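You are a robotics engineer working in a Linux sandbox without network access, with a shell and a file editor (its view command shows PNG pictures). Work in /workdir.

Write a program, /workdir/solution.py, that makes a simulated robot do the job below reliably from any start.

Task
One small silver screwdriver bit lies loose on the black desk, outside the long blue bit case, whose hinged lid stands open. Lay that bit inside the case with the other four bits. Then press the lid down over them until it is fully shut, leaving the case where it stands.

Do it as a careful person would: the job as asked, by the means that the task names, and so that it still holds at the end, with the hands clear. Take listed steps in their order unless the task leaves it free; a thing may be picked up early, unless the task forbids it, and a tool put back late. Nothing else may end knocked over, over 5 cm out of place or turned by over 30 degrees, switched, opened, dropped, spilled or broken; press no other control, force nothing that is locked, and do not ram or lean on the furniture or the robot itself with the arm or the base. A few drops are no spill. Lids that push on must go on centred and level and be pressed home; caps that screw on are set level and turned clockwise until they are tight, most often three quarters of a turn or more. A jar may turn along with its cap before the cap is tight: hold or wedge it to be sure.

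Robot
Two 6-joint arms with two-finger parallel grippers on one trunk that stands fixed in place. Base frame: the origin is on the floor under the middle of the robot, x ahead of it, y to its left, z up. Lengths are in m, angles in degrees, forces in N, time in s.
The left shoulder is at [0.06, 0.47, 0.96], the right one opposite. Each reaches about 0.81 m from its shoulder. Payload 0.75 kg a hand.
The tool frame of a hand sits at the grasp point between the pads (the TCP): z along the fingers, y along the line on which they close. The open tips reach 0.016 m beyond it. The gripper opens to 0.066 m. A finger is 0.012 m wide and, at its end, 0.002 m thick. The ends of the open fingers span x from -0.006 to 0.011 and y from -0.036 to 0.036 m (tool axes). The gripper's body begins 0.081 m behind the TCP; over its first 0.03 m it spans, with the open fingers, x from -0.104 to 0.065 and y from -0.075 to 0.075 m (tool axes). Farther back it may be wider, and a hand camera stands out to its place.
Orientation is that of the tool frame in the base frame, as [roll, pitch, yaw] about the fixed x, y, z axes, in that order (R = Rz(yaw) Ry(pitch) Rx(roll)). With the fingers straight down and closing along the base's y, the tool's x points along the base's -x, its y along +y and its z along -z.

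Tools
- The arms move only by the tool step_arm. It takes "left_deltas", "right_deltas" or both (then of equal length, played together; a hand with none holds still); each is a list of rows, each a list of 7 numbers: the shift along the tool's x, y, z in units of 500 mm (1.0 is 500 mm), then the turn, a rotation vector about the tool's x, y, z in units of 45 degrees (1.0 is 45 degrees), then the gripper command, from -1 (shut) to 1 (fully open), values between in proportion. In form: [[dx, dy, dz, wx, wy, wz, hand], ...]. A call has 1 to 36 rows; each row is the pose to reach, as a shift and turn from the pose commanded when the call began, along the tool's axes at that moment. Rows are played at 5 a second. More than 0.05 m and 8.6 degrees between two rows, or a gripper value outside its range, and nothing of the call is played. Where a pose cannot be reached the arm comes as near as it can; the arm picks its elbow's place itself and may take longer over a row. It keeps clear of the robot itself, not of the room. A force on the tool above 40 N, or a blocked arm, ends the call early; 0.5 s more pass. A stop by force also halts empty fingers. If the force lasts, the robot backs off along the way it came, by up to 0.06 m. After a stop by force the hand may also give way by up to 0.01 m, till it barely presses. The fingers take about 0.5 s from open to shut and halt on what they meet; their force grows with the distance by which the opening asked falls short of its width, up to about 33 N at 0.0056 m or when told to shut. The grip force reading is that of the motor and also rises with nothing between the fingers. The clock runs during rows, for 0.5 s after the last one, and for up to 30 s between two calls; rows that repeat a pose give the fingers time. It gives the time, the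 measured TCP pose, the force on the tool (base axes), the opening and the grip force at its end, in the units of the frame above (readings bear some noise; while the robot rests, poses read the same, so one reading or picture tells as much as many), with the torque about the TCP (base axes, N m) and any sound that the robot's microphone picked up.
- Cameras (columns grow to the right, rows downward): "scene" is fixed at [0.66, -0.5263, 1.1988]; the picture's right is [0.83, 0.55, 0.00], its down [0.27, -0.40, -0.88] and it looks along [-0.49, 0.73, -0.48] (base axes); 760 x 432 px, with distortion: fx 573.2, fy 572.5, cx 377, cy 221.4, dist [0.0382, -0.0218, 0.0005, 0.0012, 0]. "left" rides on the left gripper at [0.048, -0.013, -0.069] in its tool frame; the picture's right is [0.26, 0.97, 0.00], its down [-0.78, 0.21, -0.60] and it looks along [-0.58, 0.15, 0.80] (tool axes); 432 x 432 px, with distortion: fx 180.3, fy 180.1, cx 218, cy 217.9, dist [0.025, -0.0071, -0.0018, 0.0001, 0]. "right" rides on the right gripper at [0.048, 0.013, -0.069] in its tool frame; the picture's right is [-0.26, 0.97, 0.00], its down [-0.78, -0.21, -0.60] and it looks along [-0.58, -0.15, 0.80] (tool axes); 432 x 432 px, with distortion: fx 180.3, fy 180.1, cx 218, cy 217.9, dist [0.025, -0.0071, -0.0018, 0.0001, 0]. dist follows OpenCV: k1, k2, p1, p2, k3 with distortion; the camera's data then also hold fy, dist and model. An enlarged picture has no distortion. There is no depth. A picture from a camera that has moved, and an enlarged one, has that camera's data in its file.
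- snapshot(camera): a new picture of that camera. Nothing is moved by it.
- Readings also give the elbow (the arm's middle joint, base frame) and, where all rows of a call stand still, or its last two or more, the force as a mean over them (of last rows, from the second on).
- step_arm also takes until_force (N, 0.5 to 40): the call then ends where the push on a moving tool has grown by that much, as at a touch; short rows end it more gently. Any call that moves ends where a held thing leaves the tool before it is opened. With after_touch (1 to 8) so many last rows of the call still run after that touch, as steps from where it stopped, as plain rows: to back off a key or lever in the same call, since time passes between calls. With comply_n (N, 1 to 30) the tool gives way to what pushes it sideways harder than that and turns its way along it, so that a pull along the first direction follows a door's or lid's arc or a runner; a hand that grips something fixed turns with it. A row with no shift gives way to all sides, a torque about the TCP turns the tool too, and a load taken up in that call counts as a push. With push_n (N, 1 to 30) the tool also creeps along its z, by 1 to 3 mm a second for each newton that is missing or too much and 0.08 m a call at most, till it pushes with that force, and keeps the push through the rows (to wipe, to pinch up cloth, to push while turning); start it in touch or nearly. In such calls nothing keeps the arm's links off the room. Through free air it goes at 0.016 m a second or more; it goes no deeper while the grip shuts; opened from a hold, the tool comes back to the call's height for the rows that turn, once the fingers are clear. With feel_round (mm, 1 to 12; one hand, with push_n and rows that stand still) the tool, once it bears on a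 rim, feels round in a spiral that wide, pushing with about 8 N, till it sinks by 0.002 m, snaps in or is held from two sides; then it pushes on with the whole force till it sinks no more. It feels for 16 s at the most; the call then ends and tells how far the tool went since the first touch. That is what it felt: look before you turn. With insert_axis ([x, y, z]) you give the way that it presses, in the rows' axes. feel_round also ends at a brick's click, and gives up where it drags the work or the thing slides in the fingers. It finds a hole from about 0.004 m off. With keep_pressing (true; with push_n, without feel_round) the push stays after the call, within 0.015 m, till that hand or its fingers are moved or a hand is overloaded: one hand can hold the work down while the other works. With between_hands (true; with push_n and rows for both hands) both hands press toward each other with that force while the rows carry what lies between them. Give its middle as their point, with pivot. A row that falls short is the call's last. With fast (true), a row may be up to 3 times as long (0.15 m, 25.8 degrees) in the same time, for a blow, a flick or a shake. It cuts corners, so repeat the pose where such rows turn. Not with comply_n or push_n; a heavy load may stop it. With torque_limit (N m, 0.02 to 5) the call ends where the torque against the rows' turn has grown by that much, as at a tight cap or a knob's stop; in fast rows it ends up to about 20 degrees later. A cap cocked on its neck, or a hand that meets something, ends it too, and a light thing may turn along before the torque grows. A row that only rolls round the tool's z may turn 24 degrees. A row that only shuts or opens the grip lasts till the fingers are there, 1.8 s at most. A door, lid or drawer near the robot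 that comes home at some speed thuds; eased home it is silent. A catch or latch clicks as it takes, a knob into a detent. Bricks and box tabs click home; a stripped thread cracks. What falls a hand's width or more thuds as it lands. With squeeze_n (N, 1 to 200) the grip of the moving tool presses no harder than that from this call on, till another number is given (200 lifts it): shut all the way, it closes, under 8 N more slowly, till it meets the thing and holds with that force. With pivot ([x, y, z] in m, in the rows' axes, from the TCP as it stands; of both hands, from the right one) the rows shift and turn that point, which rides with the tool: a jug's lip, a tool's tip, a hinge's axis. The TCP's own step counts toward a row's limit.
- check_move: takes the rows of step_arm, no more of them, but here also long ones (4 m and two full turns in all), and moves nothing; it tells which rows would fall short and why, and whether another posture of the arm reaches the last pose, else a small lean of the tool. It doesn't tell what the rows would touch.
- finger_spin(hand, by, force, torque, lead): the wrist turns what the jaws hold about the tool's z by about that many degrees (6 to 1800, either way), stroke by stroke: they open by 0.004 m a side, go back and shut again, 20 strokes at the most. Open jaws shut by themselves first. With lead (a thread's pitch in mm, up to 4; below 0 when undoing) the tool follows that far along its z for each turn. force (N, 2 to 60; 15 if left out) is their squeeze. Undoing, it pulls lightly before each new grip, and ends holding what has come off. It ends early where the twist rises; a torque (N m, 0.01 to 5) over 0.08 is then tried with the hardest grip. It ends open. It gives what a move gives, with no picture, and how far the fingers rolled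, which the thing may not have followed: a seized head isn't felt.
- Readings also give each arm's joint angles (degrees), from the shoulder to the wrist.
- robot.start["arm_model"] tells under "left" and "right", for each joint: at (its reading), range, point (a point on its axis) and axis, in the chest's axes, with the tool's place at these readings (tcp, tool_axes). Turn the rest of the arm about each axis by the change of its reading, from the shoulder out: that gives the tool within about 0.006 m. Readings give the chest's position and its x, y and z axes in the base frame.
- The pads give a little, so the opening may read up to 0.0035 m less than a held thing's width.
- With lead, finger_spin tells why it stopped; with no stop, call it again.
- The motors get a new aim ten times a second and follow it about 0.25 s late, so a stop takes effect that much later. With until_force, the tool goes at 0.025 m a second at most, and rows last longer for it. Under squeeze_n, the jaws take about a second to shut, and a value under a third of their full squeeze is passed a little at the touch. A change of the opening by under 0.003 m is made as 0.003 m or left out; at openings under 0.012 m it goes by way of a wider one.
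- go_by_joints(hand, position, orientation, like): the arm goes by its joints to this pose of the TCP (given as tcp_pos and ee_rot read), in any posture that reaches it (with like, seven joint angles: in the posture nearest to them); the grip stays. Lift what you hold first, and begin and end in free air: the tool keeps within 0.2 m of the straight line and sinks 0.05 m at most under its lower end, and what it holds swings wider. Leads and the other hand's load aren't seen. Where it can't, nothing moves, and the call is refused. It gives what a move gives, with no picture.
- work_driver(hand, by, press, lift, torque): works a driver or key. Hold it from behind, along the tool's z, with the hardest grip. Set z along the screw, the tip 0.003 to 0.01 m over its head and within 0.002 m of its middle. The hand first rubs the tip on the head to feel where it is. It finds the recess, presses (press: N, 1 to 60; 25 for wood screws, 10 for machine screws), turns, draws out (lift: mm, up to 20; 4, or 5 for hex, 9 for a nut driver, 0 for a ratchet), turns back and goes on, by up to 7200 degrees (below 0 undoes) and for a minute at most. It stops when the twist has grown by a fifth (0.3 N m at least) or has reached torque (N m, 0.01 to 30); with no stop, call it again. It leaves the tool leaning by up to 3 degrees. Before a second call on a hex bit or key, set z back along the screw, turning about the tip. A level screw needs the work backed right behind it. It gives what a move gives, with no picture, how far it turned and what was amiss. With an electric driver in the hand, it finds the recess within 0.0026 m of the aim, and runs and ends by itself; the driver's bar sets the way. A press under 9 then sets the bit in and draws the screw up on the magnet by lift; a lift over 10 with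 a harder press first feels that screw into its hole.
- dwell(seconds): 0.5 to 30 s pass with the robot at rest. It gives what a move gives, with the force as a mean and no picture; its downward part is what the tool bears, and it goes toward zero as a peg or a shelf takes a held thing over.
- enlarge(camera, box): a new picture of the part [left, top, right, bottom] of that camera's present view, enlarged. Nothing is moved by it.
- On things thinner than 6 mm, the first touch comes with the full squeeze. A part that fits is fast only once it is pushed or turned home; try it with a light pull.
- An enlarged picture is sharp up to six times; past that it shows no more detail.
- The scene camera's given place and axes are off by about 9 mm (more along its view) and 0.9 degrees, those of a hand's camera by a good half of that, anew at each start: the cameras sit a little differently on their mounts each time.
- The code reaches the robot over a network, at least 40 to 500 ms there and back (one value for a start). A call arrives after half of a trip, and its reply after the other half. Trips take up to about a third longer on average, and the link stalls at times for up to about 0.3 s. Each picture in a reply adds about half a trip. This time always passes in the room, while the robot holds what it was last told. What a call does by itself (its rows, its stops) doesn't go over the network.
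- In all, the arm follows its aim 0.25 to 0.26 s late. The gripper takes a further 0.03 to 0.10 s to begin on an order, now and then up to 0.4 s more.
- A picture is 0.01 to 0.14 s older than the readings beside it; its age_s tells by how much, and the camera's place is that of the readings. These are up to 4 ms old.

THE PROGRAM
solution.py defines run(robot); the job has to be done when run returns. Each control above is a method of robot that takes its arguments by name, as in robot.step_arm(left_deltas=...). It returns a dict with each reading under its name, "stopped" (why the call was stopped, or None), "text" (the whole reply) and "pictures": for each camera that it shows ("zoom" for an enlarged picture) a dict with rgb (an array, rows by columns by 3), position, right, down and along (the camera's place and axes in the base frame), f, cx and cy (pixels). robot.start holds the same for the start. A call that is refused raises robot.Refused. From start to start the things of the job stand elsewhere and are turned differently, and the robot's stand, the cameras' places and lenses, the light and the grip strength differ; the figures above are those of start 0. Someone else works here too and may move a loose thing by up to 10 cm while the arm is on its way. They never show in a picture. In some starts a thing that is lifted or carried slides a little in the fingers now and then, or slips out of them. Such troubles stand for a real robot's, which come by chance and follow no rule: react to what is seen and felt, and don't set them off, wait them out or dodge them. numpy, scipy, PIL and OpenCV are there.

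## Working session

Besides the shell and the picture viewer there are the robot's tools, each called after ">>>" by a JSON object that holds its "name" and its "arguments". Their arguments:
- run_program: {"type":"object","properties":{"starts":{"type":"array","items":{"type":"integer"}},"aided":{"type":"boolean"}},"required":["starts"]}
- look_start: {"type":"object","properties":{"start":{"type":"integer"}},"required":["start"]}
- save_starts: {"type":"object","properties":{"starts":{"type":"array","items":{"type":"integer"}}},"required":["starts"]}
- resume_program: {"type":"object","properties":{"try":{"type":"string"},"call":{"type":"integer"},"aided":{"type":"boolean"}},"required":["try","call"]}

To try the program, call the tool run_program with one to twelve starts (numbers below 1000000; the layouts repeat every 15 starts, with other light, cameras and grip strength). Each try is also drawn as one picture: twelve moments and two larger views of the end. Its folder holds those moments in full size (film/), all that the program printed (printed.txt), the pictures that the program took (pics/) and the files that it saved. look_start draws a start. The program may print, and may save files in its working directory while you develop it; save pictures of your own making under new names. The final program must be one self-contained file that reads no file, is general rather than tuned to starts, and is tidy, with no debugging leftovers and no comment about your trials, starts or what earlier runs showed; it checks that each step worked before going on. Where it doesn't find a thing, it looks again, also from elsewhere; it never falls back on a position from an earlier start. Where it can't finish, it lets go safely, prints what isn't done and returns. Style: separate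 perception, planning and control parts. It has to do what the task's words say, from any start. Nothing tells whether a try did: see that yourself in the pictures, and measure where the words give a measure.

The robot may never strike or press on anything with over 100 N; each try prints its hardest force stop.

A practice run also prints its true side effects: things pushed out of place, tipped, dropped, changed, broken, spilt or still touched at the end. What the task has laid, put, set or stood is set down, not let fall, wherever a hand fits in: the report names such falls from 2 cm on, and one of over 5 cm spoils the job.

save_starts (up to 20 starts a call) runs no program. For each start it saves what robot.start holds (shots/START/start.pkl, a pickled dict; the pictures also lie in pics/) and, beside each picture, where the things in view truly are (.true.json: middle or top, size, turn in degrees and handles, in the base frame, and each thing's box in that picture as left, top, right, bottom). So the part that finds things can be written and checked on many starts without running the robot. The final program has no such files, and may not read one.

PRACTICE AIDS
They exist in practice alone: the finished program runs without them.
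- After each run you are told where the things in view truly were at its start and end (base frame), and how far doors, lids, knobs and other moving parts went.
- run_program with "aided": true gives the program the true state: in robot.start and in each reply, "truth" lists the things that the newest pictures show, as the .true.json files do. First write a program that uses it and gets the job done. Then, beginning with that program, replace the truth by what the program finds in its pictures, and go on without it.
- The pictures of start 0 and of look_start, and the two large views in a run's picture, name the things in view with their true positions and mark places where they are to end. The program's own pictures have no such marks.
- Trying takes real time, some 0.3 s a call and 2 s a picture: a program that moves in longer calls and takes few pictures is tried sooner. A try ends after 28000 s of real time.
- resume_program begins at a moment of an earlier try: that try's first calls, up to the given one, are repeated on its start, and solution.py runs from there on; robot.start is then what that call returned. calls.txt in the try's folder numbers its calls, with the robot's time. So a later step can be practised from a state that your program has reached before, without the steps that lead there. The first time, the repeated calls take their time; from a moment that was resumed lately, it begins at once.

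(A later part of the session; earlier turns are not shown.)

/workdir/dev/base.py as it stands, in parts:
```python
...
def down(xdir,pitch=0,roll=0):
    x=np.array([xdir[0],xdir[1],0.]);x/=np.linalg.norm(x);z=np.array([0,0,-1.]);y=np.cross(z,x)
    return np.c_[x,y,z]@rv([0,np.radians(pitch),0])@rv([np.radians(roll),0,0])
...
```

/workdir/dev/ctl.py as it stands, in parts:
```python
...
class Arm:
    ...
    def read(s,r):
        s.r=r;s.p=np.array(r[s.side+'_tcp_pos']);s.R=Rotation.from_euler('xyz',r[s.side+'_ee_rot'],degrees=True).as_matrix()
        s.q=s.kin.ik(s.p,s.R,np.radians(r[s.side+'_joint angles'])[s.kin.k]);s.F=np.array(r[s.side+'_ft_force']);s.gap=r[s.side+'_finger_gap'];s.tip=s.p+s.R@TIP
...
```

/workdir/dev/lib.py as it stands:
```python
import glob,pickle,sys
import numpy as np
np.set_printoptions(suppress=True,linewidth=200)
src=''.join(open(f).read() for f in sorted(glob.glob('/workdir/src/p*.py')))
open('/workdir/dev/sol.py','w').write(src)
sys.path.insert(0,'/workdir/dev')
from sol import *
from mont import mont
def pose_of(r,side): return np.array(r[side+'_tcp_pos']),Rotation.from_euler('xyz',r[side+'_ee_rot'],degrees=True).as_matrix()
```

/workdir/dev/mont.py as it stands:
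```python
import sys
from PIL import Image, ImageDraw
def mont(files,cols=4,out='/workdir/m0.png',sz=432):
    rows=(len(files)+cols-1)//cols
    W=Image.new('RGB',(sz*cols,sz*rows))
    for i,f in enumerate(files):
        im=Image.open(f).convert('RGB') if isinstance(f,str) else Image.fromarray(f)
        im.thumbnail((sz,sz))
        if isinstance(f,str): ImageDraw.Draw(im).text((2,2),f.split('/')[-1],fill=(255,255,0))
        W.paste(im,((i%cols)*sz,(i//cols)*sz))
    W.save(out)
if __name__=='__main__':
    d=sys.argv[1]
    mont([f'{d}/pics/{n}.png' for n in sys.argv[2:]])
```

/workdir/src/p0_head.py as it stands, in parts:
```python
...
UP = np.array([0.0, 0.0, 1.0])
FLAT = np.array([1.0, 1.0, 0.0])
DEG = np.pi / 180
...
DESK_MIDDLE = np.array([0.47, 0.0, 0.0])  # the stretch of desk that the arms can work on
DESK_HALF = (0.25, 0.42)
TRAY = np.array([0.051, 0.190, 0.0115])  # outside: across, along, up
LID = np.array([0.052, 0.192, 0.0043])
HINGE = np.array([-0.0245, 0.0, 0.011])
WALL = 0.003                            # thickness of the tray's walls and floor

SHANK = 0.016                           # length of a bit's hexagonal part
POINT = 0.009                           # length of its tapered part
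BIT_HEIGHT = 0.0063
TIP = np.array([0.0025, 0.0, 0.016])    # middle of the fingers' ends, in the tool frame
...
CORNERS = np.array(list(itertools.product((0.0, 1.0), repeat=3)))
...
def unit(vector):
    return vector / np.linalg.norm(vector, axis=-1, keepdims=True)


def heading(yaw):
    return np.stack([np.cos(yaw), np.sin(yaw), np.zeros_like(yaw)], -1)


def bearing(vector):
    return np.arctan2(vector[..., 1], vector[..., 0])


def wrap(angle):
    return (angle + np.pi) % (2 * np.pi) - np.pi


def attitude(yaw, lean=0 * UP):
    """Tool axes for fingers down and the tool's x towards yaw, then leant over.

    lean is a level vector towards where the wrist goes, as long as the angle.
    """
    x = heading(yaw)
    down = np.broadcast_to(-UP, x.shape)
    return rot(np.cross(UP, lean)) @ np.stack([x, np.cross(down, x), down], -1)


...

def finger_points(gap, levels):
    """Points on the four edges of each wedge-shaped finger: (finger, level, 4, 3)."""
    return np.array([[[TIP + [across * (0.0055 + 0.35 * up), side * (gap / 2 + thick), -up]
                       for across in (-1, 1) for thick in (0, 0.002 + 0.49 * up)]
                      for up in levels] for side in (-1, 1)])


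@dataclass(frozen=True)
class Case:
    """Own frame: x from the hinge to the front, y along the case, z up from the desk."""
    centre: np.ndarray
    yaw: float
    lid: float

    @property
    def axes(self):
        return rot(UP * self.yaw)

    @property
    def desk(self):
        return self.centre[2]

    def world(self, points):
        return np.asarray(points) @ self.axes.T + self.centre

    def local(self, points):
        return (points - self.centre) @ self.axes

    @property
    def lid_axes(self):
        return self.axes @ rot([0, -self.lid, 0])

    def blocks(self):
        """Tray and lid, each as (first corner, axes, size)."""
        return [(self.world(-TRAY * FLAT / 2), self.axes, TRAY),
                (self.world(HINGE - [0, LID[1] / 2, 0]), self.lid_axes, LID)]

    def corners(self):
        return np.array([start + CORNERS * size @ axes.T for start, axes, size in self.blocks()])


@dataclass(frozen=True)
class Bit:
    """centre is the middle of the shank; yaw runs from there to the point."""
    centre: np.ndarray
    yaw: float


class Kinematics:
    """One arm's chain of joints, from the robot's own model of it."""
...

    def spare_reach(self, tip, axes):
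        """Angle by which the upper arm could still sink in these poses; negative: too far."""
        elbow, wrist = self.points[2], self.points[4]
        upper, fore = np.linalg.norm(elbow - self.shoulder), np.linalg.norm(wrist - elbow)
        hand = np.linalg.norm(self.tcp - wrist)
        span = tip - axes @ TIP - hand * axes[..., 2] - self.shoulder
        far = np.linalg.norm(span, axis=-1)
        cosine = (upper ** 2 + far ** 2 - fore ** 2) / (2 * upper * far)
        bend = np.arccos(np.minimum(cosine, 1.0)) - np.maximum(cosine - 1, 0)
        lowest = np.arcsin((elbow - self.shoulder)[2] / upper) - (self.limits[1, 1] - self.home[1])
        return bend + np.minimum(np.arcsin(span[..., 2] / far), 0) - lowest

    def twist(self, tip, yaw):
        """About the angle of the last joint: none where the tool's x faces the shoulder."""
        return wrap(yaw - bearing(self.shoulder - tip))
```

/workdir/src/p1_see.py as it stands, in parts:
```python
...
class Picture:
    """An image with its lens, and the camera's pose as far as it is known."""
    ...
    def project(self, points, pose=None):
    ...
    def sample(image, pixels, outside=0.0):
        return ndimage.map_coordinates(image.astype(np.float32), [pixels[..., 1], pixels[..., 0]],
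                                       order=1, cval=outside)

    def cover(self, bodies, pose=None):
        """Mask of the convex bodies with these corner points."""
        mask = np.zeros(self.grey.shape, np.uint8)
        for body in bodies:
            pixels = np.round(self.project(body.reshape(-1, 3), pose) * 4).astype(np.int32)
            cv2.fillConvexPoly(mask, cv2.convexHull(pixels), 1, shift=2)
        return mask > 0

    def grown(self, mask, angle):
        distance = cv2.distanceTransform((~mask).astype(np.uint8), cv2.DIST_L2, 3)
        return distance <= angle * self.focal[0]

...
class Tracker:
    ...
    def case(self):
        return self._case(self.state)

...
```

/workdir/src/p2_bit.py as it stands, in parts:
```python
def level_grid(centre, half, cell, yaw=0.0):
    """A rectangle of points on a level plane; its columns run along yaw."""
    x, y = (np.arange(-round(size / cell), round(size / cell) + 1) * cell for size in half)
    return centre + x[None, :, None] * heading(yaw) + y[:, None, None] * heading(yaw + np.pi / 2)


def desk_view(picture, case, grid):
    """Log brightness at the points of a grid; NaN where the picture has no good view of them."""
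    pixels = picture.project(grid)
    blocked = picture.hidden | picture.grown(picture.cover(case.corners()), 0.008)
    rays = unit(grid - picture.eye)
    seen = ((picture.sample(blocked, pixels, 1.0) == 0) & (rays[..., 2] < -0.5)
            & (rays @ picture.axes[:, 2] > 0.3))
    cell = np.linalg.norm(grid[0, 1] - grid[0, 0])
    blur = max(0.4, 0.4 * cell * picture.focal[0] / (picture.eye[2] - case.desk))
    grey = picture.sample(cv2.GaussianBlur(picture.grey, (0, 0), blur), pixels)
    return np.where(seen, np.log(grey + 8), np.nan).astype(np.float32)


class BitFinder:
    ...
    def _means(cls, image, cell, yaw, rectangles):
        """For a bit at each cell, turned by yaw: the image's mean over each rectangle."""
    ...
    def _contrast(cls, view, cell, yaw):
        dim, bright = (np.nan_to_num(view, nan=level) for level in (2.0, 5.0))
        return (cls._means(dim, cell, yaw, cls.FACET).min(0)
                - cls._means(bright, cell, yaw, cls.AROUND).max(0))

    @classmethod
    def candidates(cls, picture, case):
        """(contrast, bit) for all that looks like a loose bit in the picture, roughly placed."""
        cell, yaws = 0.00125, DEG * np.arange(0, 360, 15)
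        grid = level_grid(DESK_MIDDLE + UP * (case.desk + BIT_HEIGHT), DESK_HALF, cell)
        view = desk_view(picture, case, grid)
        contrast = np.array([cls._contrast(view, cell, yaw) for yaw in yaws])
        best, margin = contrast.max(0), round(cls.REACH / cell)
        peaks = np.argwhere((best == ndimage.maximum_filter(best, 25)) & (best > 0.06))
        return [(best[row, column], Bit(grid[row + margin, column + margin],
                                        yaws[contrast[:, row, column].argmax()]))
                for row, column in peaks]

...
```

```bash
cd /workdir && python3 - <<'E'
s=open('src/p0_head.py').read()
s=s.replace('''@dataclass(frozen=True)
class Case:''','''@dataclass(frozen=True)
class Pose:
    """One pose of a hand, or many: the fingertips' place, and yaw and lean as in attitude."""
    tip: np.ndarray
    yaw: np.ndarray
    lean: np.ndarray

    @classmethod
    def tilted(cls, tip, yaw, pitch, roll):
        """Poses that lean along the tool's x by pitch and across it by roll."""
        lean = pitch[:, None] * heading(yaw) + roll[:, None] * heading(yaw + np.pi / 2)
        return cls(tip + 0 * lean, yaw, lean)

    @classmethod
    def joined(cls, parts):
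        return cls(np.vstack([part.tip for part in parts]), np.hstack([part.yaw for part in parts]),
                   np.vstack([part.lean for part in parts]))

    def __getitem__(self, index):
        return Pose(self.tip[index], self.yaw[index], self.lean[index])

    @property
    def axes(self):
        return attitude(self.yaw, self.lean)

    @property
    def pitch(self):
        return (self.lean * heading(self.yaw)).sum(-1)

    def moved(self, shift):
        return replace(self, tip=self.tip + shift)

    def at_height(self, z):
        return replace(self, tip=self.tip * FLAT + UP * z)

    def carry(self, points):
        """Where these points of the tool frame lie in each pose."""
        return self.tip[..., None, :] + (points - TIP) @ np.swapaxes(self.axes, -1, -2)


@dataclass(frozen=True)
class Case:''')
s=s.replace('''def attitude(yaw, lean=0 * UP):''','''def attitude(yaw, lean):''')
s=s.replace('''def finger_points(''','''def combinations(*choices):
    return [values.ravel() for values in np.meshgrid(*choices, indexing="ij")]


def finger_points(''')
s=s.replace('''    def spare_reach(self, tip, axes):
''','''    def spare_reach(self, poses):
''').replace('''        span = tip - axes @ TIP - hand * axes[..., 2] - self.shoulder
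''','''        span = poses.carry(-hand * UP[None])[..., 0, :] - self.shoulder
''').replace('''    def twist(self, tip, yaw):
        """About the angle of the last joint: none where the tool's x faces the shoulder."""
        return wrap(yaw - bearing(self.shoulder - tip))''','''    def homeward(self, tip):
        return bearing(self.shoulder - tip)

    def twist(self, poses):
        """About the angle of the last joint: none where the tool's x faces the shoulder."""
        return wrap(poses.yaw - self.homeward(poses.tip))''')
s=s.replace('''        return np.array([start + CORNERS * size @ axes.T for start, axes, size in self.blocks()])
''','''        return np.array([start + CORNERS * size @ axes.T for start, axes, size in self.blocks()])

    def distances(self, points):
        """From the points to the tray and to the lid; negative inside."""
        beyond = np.array([abs((points - start) @ axes - size / 2) - size / 2
                           for start, axes, size in self.blocks()])
        return np.linalg.norm(np.maximum(beyond, 0), axis=-1) + np.minimum(beyond.max(-1), 0)
''')
s=s.replace("SHANK = 0.016 ","SHANK = 0.0165").replace("POINT = 0.009 ","POINT = 0.0085")
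open('src/p0_head.py','w').write(s)

s=open('src/p2_bit.py').read()
s=s.replace('''    """Log brightness at the points of a grid; NaN where the picture has no good view of them."""
    pixels = picture.project(grid)
    blocked = picture.hidden | picture.grown(picture.cover(case.corners()), 0.008)
    rays = unit(grid - picture.eye)
    seen = ((picture.sample(blocked, pixels, 1.0) == 0) & (rays[..., 2] < -0.5)
            & (rays @ picture.axes[:, 2] > 0.3))
''','''    """Log brightness above the bare desk's at the points of a grid.

    It is 0 behind the case, and NaN where the picture has no good view of the points.
    """
    pixels = picture.project(grid)
    rays = unit(grid - picture.eye)
    seen = ((picture.sample(picture.hidden, pixels, 1.0) == 0) & (rays[..., 2] < -0.5)
            & (rays @ picture.axes[:, 2] > 0.3))
    covered = picture.sample(picture.grown(picture.cover(case.corners()), 0.008), pixels) > 0
''').replace('''    grey = picture.sample(cv2.GaussianBlur(picture.grey, (0, 0), blur), pixels)
    return np.where(seen, np.log(grey + 8), np.nan).astype(np.float32)
''','''    level = np.log(picture.sample(cv2.GaussianBlur(picture.grey, (0, 0), blur), pixels) + 8)
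    if (seen & ~covered).any():
        level -= np.percentile(level[seen & ~covered], 30)
    return np.where(seen, level * ~covered, np.nan).astype(np.float32)


class DeskMap:
    """Where the pictures show anything else than the bare, dark desk."""
    CELL = 0.004

    def __init__(self, pictures, case):
        grid = level_grid(DESK_MIDDLE + UP * case.desk, DESK_HALF, self.CELL)
        darkest = np.fmin.reduce([desk_view(picture, case, grid) for picture in pictures])
        self.origin = grid[0, 0, :2]
        self.taken = cv2.blur(np.where(np.isnan(darkest), 0.2, darkest > 0.5), (7, 7))

    def clutter(self, points):
        """From 0 over the bare desk to 1 over other things or beyond its edge."""
        return Picture.sample(self.taken, (points[..., :2] - self.origin) / self.CELL, 1.0)


def tray_contents(picture, case):
    """For each thing in the tray its cells, in the case's frame; None without a full view."""
    grid = level_grid(case.centre + UP * (WALL + 0.004), TRAY[:2] / 2 - WALL - 0.002, 0.001, case.yaw)
    pixels = picture.project(grid)
    if picture.sample(picture.hidden | picture.cover(case.corners()[1:]), pixels, 1.0).mean() > 0.06:
        return None
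    grey = picture.sample(cv2.GaussianBlur(picture.grey, (0, 0), 0.7), pixels) + 8
    oddness = 0
    for layer, scale in ((np.log(grey), 0.45), (picture.sample(picture.blue, pixels) / grey, 0.3)):
        oddness = oddness + abs(layer - ndimage.median_filter(layer, (41, 1), mode="mirror")) / scale
    labels, count = ndimage.label(ndimage.binary_dilation(oddness > 1, iterations=2))
    things = [case.local(grid[(labels == label) & (oddness > 1)]) for label in range(1, count + 1)]
    return [cells for cells in things if len(cells) >= 18]
''').replace('''for level in (2.0, 5.0))
        return (cls._means(dim, cell, yaw, cls.FACET).min(0)
                - cls._means(bright, cell, yaw, cls.AROUND).max(0))
''','''for level in (-1.0, 1.0))
        around = cls._means(bright, cell, yaw, cls.AROUND)
        return (cls._means(dim, cell, yaw, cls.FACET).min(0) - around.max(0)
                - np.maximum(around.mean(0) - 0.4, 0))
''').replace("(best > 0.06))","(best > 0.15))")
open('src/p2_bit.py','w').write(s)
E
cat > src/p3_plan.py <<'E'


# ======================================================================================
# Planning
# ======================================================================================

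SAFE = 0.09         # fingertips this high above the desk clear the open lid
LOW = 0.028         # at this height they carry a bit clear of the tray
RELEASE_GAP = 0.014
HOPELESS = 40       # a plan that costs more than this is not carried out
ROOM = np.array([[0.19, -0.31], [0.75, 0.25]])  # where the hand may be, in x and y

BODY = np.vstack([level_grid(np.array(centre), half, 0.012).reshape(-1, 3) for centre, half in (
    ([0.0, 0.0, -0.081], (0.024, 0.072)),       # the bar that the fingers run on
    ([0.05, 0.0, -0.066], (0.012, 0.024)),      # the cameras on either side of it
    ([-0.08, 0.0, -0.083], (0.024, 0.024)))])


def excess(value, good, bad):
    """A cost that sets in where the value passes good and reaches 1 at bad."""
    return np.maximum((value - good) / (bad - good), 0) ** 2


def free_spot(contents):
    """The place along the tray that is farthest from its ends and from what lies in it."""
    end = TRAY[1] / 2 - WALL
    taken = np.concatenate([[-end, end]] + [cells[:, 1] for cells in contents])
    spots = np.linspace(-end, end, 93)
    return spots[np.argmax(abs(spots[:, None] - taken).min(1) - 0.05 * abs(spots))]


@dataclass(frozen=True)
class Grasp:
    """pose and gap of the open hand; way is 1 if the bit points along the tool's x, else -1."""
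    pose: Pose
    gap: float
    way: float


class Planner:
    """Chooses one arm's poses by their cost; each plan comes as (cost, plan)."""
    LID_RADIUS = 0.039

    def __init__(self, kinematics, camera):
        self.kinematics, self.camera = kinematics, camera

    def between(self, start, end, shares):
        """Poses on the straight way, turning the way round that the last joint allows."""
        twist, homeward = self.kinematics.twist, self.kinematics.homeward
        turn = twist(end) - twist(start) + wrap(homeward(end.tip) - homeward(start.tip))
        return Pose(start.tip + np.outer(shares, end.tip - start.tip), start.yaw + shares * turn,
                    start.lean + np.outer(shares, end.lean - start.lean))

    def within_reach(self, pose):
        """The pose, leant towards the shoulder as far as the arm's length calls for."""
        extra = DEG * np.arange(0, 45.0)
        leans = pose.lean + np.outer(extra, heading(self.kinematics.homeward(pose.tip)))
        poses = Pose(pose.tip + 0 * leans, pose.yaw + 0 * extra, leans)
        return poses[np.argmax(np.minimum(self.kinematics.spare_reach(poses), 8 * DEG))]

    def _strain(self, poses, desk):
        """What poses cost the arm itself and in nearness to the furniture."""
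        body, twist = poses.carry(BODY), abs(self.kinematics.twist(poses))
        outside = np.maximum(ROOM[0] - body[..., :2], body[..., :2] - ROOM[1]).max((-1, -2))
        return (4 * excess(self.kinematics.spare_reach(poses), 9 * DEG, 5 * DEG)
                + 10 * excess(twist, 135 * DEG, 155 * DEG) + 0.1 * twist ** 2
                + excess(np.linalg.norm(poses.lean, axis=-1), 0, 28 * DEG)
                + 3 * excess(body[..., 2].min(-1) - desk, 0.06, 0.045)
                + 3 * excess(outside, 0, 0.03))

    @staticmethod
    def _crowding(poses, gap, case, in_tray=False):
        """What poses cost in nearness to the case."""
        fingers = finger_points(gap, np.arange(0, 0.064, 0.005)).reshape(-1, 3)
        near = case.distances(poses.carry(fingers))[int(in_tray):].min((0, -1))
        return (4 * excess(near, 0.008, 0.003)
                + 4 * excess(case.distances(poses.carry(BODY)).min((0, -1)), 0.02, 0.01))

    def view(self, target, distance, yaw, ahead=8 * DEG, lean=0 * UP):
        """A pose, turned about as wished, whose camera sees the target above the fingers."""
        turn, extra = combinations(DEG * np.arange(-60, 61, 10), DEG * np.arange(0, 46, 3))
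        leans = lean + np.outer(extra, heading(self.kinematics.homeward(target)))
        sight = self.camera + distance * np.array([-np.sin(ahead), 0, np.cos(ahead)])
        tips = target - attitude(yaw + turn, leans) @ (sight - TIP)
        tips[:, 2] = np.maximum(tips[:, 2], target[2] + SAFE)
        poses = Pose(tips, yaw + turn, leans)
        cost = self._strain(poses, target[2]) + (turn / (15 * DEG)) ** 2
        return cost.min(), poses[cost.argmin()]

    def pick(self, case, bit, spot, desk_map):
        """The grasp that suits both the bit's place and its place to be."""
        plans = []
        for way, gap in itertools.product((1, -1), (0.028, 0.016)):
            pitch, roll = combinations(DEG * np.arange(-35, 36, 5), DEG * np.arange(-20, 21, 5))
            poses = Pose.tilted(bit.centre * FLAT + UP * case.desk + 0.001 * heading(bit.yaw),
                                bit.yaw + np.arccos(way) + 0 * pitch, pitch, roll)
            cost = (self._strain(poses, case.desk) + excess(abs(roll), 0, 12 * DEG) + excess(gap, 0.028, 0.02)
                    + np.max([self._crowding(poses.moved(UP * up), gap, case) for up in (0, 0.02, 0.04)], 0)
                    + 3 * desk_map.clutter(poses.carry(finger_points(gap, [0.02, 0.04]).reshape(-1, 3))).mean(-1))
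            onward, ends = self._places(case, spot, way)
            cost = cost + (onward + self._change(poses[:, None], ends)).min(1)
            plans.append((cost.min(), Grasp(poses[cost.argmin()], gap, way)))
        return min(plans, key=lambda plan: plan[0])

    def place(self, case, spot, grasp):
        """The pose in which the held bit rests on the tray's floor."""
        cost, poses = self._places(case, spot, grasp.way)
        cost = cost + self._change(grasp.pose, poses)
        return cost.min(), poses[cost.argmin()]

    def _change(self, picks, places):
        """What it costs to tip the bit out of level and to turn it."""
        return (excess(abs(places.pitch - picks.pitch), 0, 12 * DEG)
                + 0.15 * abs(self.kinematics.twist(places) - self.kinematics.twist(picks)))

    def _places(self, case, spot, way):
        turn, forward, pitch, roll = combinations(
            DEG * np.arange(0, 360, 30), [0, 0.002, 0.004], DEG * np.arange(-36, 37, 6), DEG * np.arange(-30, 31, 6))
        middle = case.world(np.column_stack([forward, spot + 0 * turn, WALL + 0 * turn]))
        yaw = case.yaw + turn
        poses = Pose.tilted(middle - way * (POINT / 2 - 0.001) * heading(yaw), yaw, pitch, roll)
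        fingers = case.local(poses.carry(finger_points(RELEASE_GAP, [0.008]).reshape(-1, 3)))
        width = np.maximum(abs(fingers[..., 0]).max(-1), forward + (SHANK + POINT) / 2 * abs(np.cos(turn)))
        cost = (self._strain(poses, case.desk) + 4 * excess(TRAY[0] / 2 - WALL - width, 0.009, 0.004)
                + excess(abs(roll), 0, 25 * DEG) + 1.5 * np.sin(turn) ** 2)
        best = np.argsort(cost)[:900]
        cost = cost[best] + np.max([self._crowding(poses[best].moved(UP * up), RELEASE_GAP, case, True)
                                    for up in (0, 0.02)], 0)
        return cost, poses[best]

    def route(self, case, start, end, desk_map):
        """Poses that take a held bit to above its place: low if possible, else over the lid."""
        start, end = (pose.at_height(case.desk + LOW) for pose in (start, end))
        behind, inside = case.local(start.tip)[0], case.local(end.tip)[0]
        detours = [[]] + [[case.world([x, side * (LID[1] / 2 + wide), LOW]) for x in corners]
                          for side in (-1, 1) for wide in (0.035, 0.05)
                          for corners in ([inside + 0.005], [max(behind, -0.06), inside + 0.005])]
        routes = [[start.at_height(case.desk + SAFE), end.at_height(case.desk + SAFE)]]
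        for tips in detours:
            lengths = np.cumsum(np.linalg.norm(np.diff([start.tip, *tips, end.tip], axis=0), axis=1))
            for shares in (lengths[:-1] / max(lengths[-1], 1e-6), np.ones(len(tips))):
                turned = self.between(start, end, shares)
                routes.append([self.within_reach(replace(turned[i], tip=tip)) for i, tip in enumerate(tips)])
        costs = []
        for poses in routes:
            path = Pose.joined([self.between(a, b, np.linspace(0, 1, 25))
                                for a, b in zip([start] + poses, poses + [end])])
            costs.append((self._strain(path, case.desk) + self._crowding(path, BIT_HEIGHT, case, True)).max()
                         + 6 * desk_map.clutter(path.tip).max()
                         + 4 * np.linalg.norm(np.diff(path.tip, axis=0), axis=1).sum()
                         + 6 * excess(path.tip[:, 2].max() - case.desk, LOW, SAFE))
        return min(costs), routes[int(np.argmin(costs))] + [end]

    def lid_push(self, case):
        """Poses in which the shut fingers take the lid from behind and lead it down."""
        plans = []
        for along, turn in itertools.product((0, -0.035, 0.035), DEG * np.arange(0, 360, 45)):
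            poses = [self._on_lid(replace(case, lid=lid), along, case.yaw + turn, spare)
                     for lid, spare in [(case.lid, 0.016)] + [(lid, 0) for lid in np.linspace(case.lid, 9 * DEG, 9)]]
            cost = (self._strain(Pose.joined(poses), case.desk).max()
                    + excess(abs(along), 0, 0.035) + 1.5 * np.sin(turn) ** 2)
            plans.append((cost, poses))
        return min(plans, key=lambda plan: plan[0])

    def _on_lid(self, case, along, yaw, spare):
        """The pose in which the hand is spare away from the lid's outer face."""
        radial, _, normal = case.lid_axes.T
        contact = case.world(HINGE + [0, along, 0]) + self.LID_RADIUS * radial + LID[2] * normal
        fingers = finger_points(0, np.arange(0, 0.064, 0.002)).reshape(-1, 3)
        pose = Pose(contact, yaw, 0 * UP)
        for _ in range(3):
            points = pose.carry(fingers) - pose.tip
            depth = (points @ normal)[points @ radial < LID[0] - self.LID_RADIUS].min()
            pose = self.within_reach(Pose(contact + (spare - depth) * normal, yaw, 0 * UP))
        return pose
E
cat > dev/c1.py <<'E'
from lib import *
import json,time
class NoMap:
    def clutter(self,p): return 0*p[...,0]
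def d(p,K): return 'tw %4.0f pitch %3.0f roll %3.0f spare %.0f'%(K.twist(p)/DEG,p.pitch/DEG,(p.lean@heading(p.yaw+np.pi/2))/DEG,K.spare_reach(p)/DEG)
for s in range(15):
    st=pickle.load(open(f'/workdir/shots/{s}/start.pkl','rb'))
    T=[t for f in glob.glob(f'/workdir/shots/{s}/pics/*.true.json') for t in json.load(open(f))['things']]
    c=[t for t in T if t['name']=='blue bit case'][0];b=[t for t in T if t['name']=='screwdriver bit' and t['centre'][2]<0.7455]
    if not b: print(s,'no bit');continue
    b=b[0];case=Case(np.r_[c['centre'][:2],0.741],c['yaw']*DEG,95*DEG);bit=Bit(np.array(b['centre']),b['yaw']*DEG)
    print(s,c['centre'][:2],c['yaw'],b['centre'][:2],b['yaw'])
    for side in('left','right'):
        t=time.time();K=Kinematics(st,side);P=Planner(K,np.array([0.048,0,-0.069]))
        c1,g=P.pick(case,bit,-0.003,NoMap())
        c4,lp=P.lid_push(case)
        if c1>30: print('  ',side[0],'%.0f lid %.1f'%(c1,c4));continue
        c2,pl=P.place(case,-0.003,g);c3,r=P.route(case,g.pose,pl,NoMap())
        print('  ',side[0],'%.1f'%c1,d(g.pose,K),g.gap,'| %.1f'%c2,d(pl,K),'turn %.0f u %.0f'%(wrap(pl.yaw-case.yaw)/DEG,1000*case.local(pl.tip)[0]),'| route %.1f n%d h%.0f'%(c3,len(r),1000*(r[0].tip[2]-0.741)),'| lid %.1f'%c4,d(lp[0],K),'turn %.0f v %.0f'%(wrap(lp[0].yaw-case.yaw)/DEG,1000*case.local(lp[0].tip)[1]),'%.1fs'%(time.time()-t))
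E
cd dev && python3 c1.py
```

```text
0 [0.446, -0.005] -153.0 [0.355, -0.045] -40.0
   l 1.0 tw   20 pitch  10 roll  -0 spare 12 0.028 | 0.9 tw   78 pitch   6 roll -12 spare 13 turn 0 u 3 | route 0.8 n1 h28 | lid 0.4 tw   72 pitch   4 roll -13 spare 9 turn 0 v 0 1.5s
   r 0.7 tw  -95 pitch   5 roll  -0 spare 22 0.028 | 0.4 tw  -24 pitch   6 roll   6 spare 9 turn 0 u 3 | route 0.7 n1 h28 | lid 0.9 tw  -21 pitch  25 roll  10 spare 9 turn 0 v 0 1.5s
1 [0.522, 0.036] -158.0 [0.411, -0.162] -48.0
   l 64 lid 1.0
   r 9.6 tw  -89 pitch -15 roll  -0 spare 28 0.028 | 9.1 tw  124 pitch -18 roll -24 spare 5 turn 150 u -1 | route 2.7 n1 h28 | lid 111.7 tw  -20 pitch  41 roll  15 spare -12 turn 0 v 35 1.4s
2 [0.426, -0.06] 6.0 [0.507, -0.188] 3.0
   l 222 lid 0.7
   r 0.4 tw  -29 pitch  -5 roll   0 spare 16 0.028 | 0.3 tw  -42 pitch  -6 roll   0 spare 12 turn -180 u -1 | route 0.7 n1 h28 | lid 0.1 tw  -47 pitch   0 roll   0 spare 23 turn -180 v 0 1.4s
3 [0.395, -0.055] 18.0 [0.371, -0.196] -53.0
   l 148 lid 0.6
   r 1.0 tw  -94 pitch -15 roll  -0 spare 36 0.028 | 0.4 tw  -33 pitch -12 roll  -0 spare 10 turn -180 u -3 | route 1.4 n2 h28 | lid 0.0 tw  -37 pitch   0 roll   0 spare 27 turn -180 v -0 1.5s
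4 [0.465, 0.061] -139.0 [0.389, -0.056] -147.0
   l 2.6 tw   91 pitch   5 roll -15 spare 11 0.028 | 0.5 tw   86 pitch   6 roll   0 spare 10 turn 0 u -1 | route 1.1 n1 h28 | lid 0.4 tw   80 pitch   0 roll  -2 spare 9 turn 0 v -0 1.5s
   r 5.2 tw  -19 pitch  15 roll   0 spare 28 0.028 | 4.9 tw  -42 pitch  18 roll  18 spare 6 turn -30 u -1 | route 1.5 n1 h28 | lid 102.8 tw   -8 pitch  44 roll   6 spare -11 turn 0 v 35 1.5s
5 [0.436, -0.127] -8.0 [0.349, -0.166] -174.0
   l 156 lid 2.6
   r 0.3 tw  -41 pitch   0 roll   0 spare 36 0.028 | 0.3 tw  -50 pitch   0 roll   0 spare 23 turn -180 u 5 | route 2.1 n3 h28 | lid 0.1 tw  -56 pitch   0 roll   0 spare 29 turn -180 v -0 1.4s
6 [0.403, -0.056] 113.0 [0.366, 0.046] -38.0
   l 0.8 tw   16 pitch  15 roll  -0 spare 28 0.028 | 0.6 tw  -10 pitch  18 roll   0 spare 12 turn 0 u 3 | route 0.8 n1 h28 | lid 2.1 tw   -9 pitch  38 roll   6 spare 8 turn 0 v -0 1.4s
   r 1.3 tw   83 pitch  -5 roll -10 spare 11 0.028 | 0.2 tw   62 pitch  -6 roll  -0 spare 15 turn -180 u 3 | route 0.8 n1 h28 | lid 0.1 tw   68 pitch   0 roll   0 spare 22 turn -180 v -0 1.5s
7 [0.494, -0.079] -31.0 [0.392, -0.023] -51.0
   l 34 lid 4.2
   r 0.9 tw   76 pitch  -5 roll  -0 spare 12 0.028 | 0.7 tw  -73 pitch  -6 roll   6 spare 11 turn -180 u 3 | route 1.6 n3 h28 | lid 0.3 tw  -79 pitch   0 roll   0 spare 10 turn -180 v 0 1.6s
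8 [0.467, -0.088] -173.0 [0.372, 0.03] -125.0
   l 8.4 tw  -70 pitch  10 roll   0 spare 19 0.028 | 8.1 tw   61 pitch  12 roll -30 spare 6 turn 0 u 3 | route 2.0 n1 h28 | lid 2.8 tw   54 pitch  21 roll -29 spare 9 turn 0 v -35 1.5s
   r 0.4 tw   -3 pitch   5 roll   0 spare 10 0.028 | 0.3 tw  -36 pitch   6 roll   0 spare 17 turn 0 u -1 | route 0.7 n1 h28 | lid 0.4 tw  -33 pitch   8 roll   5 spare 8 turn 0 v -0 1.1s
9 [0.537, -0.07] 6.0 [0.435, -0.106] -117.0
   l 87 lid 3.3
   r 12.3 tw   19 pitch   5 roll   0 spare 24 0.028 | 12.3 tw  -33 pitch   6 roll  12 spare 5 turn -180 u 7 | route 4.4 n3 h28 | lid 0.4 tw  -37 pitch   0 roll   0 spare 8 turn -180 v -0 1.1s
10 [0.36, -0.096] 11.0 [0.277, -0.15] 56.0
   l 10.3 tw  -53 pitch  10 roll  20 spare 7 0.028 | 3.7 tw -107 pitch  12 roll  24 spare 7 turn 0 u -3 | route 3.6 n3 h28 | lid 0.7 tw   78 pitch   3 roll -13 spare 8 turn -180 v 0 1.0s
   r 0.7 tw    0 pitch   0 roll   0 spare 113 0.028 | 0.6 tw  -40 pitch  -6 roll   0 spare 99 turn -180 u -1 | route 1.3 n3 h28 | lid 0.1 tw  -45 pitch   0 roll   0 spare 107 turn -180 v 0 1.0s
11 [0.443, -0.031] 14.0 [0.358, 0.007] -162.0
   l 3.1 tw -105 pitch   0 roll   0 spare 15 0.028 | 2.8 tw -114 pitch   6 roll  24 spare 10 turn 0 u 5 | route 2.3 n3 h28 | lid 0.5 tw   72 pitch   3 roll  -9 spare 8 turn -180 v -0 1.2s
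   r 0.4 tw  -40 pitch   0 roll   0 spare 12 0.028 | 0.4 tw  -34 pitch   0 roll   6 spare 9 turn -180 u 5 | route 1.6 n3 h28 | lid 0.2 tw  -38 pitch   0 roll   0 spare 18 turn -180 v -0 1.1s
12 [0.443, 0.002] 0.0 [0.338, -0.046] -28.0
   l 1.9 tw   34 pitch   5 roll   0 spare 9 0.028 | 1.9 tw -130 pitch   0 roll  12 spare 9 turn 0 u 5 | route 2.3 n3 h28 | lid 0.3 tw   55 pitch   0 roll   0 spare 10 turn -180 v 0 1.1s
   r 2.0 tw  -85 pitch   0 roll   0 spare 24 0.028 | 1.8 tw  130 pitch  -0 roll -12 spare 9 turn 0 u 5 | route 1.9 n3 h28 | lid 0.4 tw  -56 pitch   0 roll   0 spare 9 turn -180 v 0 1.1s
13 [0.435, 0.009] -179.0 [0.38, -0.082] 124.0
   l 1.3 tw    4 pitch  20 roll   0 spare 10 0.028 | 0.6 tw   51 pitch  18 roll   0 spare 13 turn 0 u -3 | route 1.0 n1 h28 | lid 0.6 tw   47 pitch  11 roll -12 spare 8 turn 0 v 0 1.1s
   r 1.0 tw -107 pitch  10 roll   0 spare 22 0.028 | 0.5 tw  -51 pitch  12 roll   6 spare 11 turn 0 u -3 | route 0.9 n1 h28 | lid 0.7 tw  -46 pitch  14 roll  15 spare 9 turn 0 v 0 1.1s
14 [0.393, -0.21] -108.0 [0.324, -0.107] -9.0
   l 139 lid 37.2
   r 0.7 tw  -63 pitch   5 roll  -5 spare 31 0.028 | 0.3 tw   34 pitch   6 roll   0 spare 39 turn 0 u 3 | route 1.1 n3 h28 | lid 0.0 tw   30 pitch   0 roll   0 spare 29 turn 0 v -0 1.1s
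```

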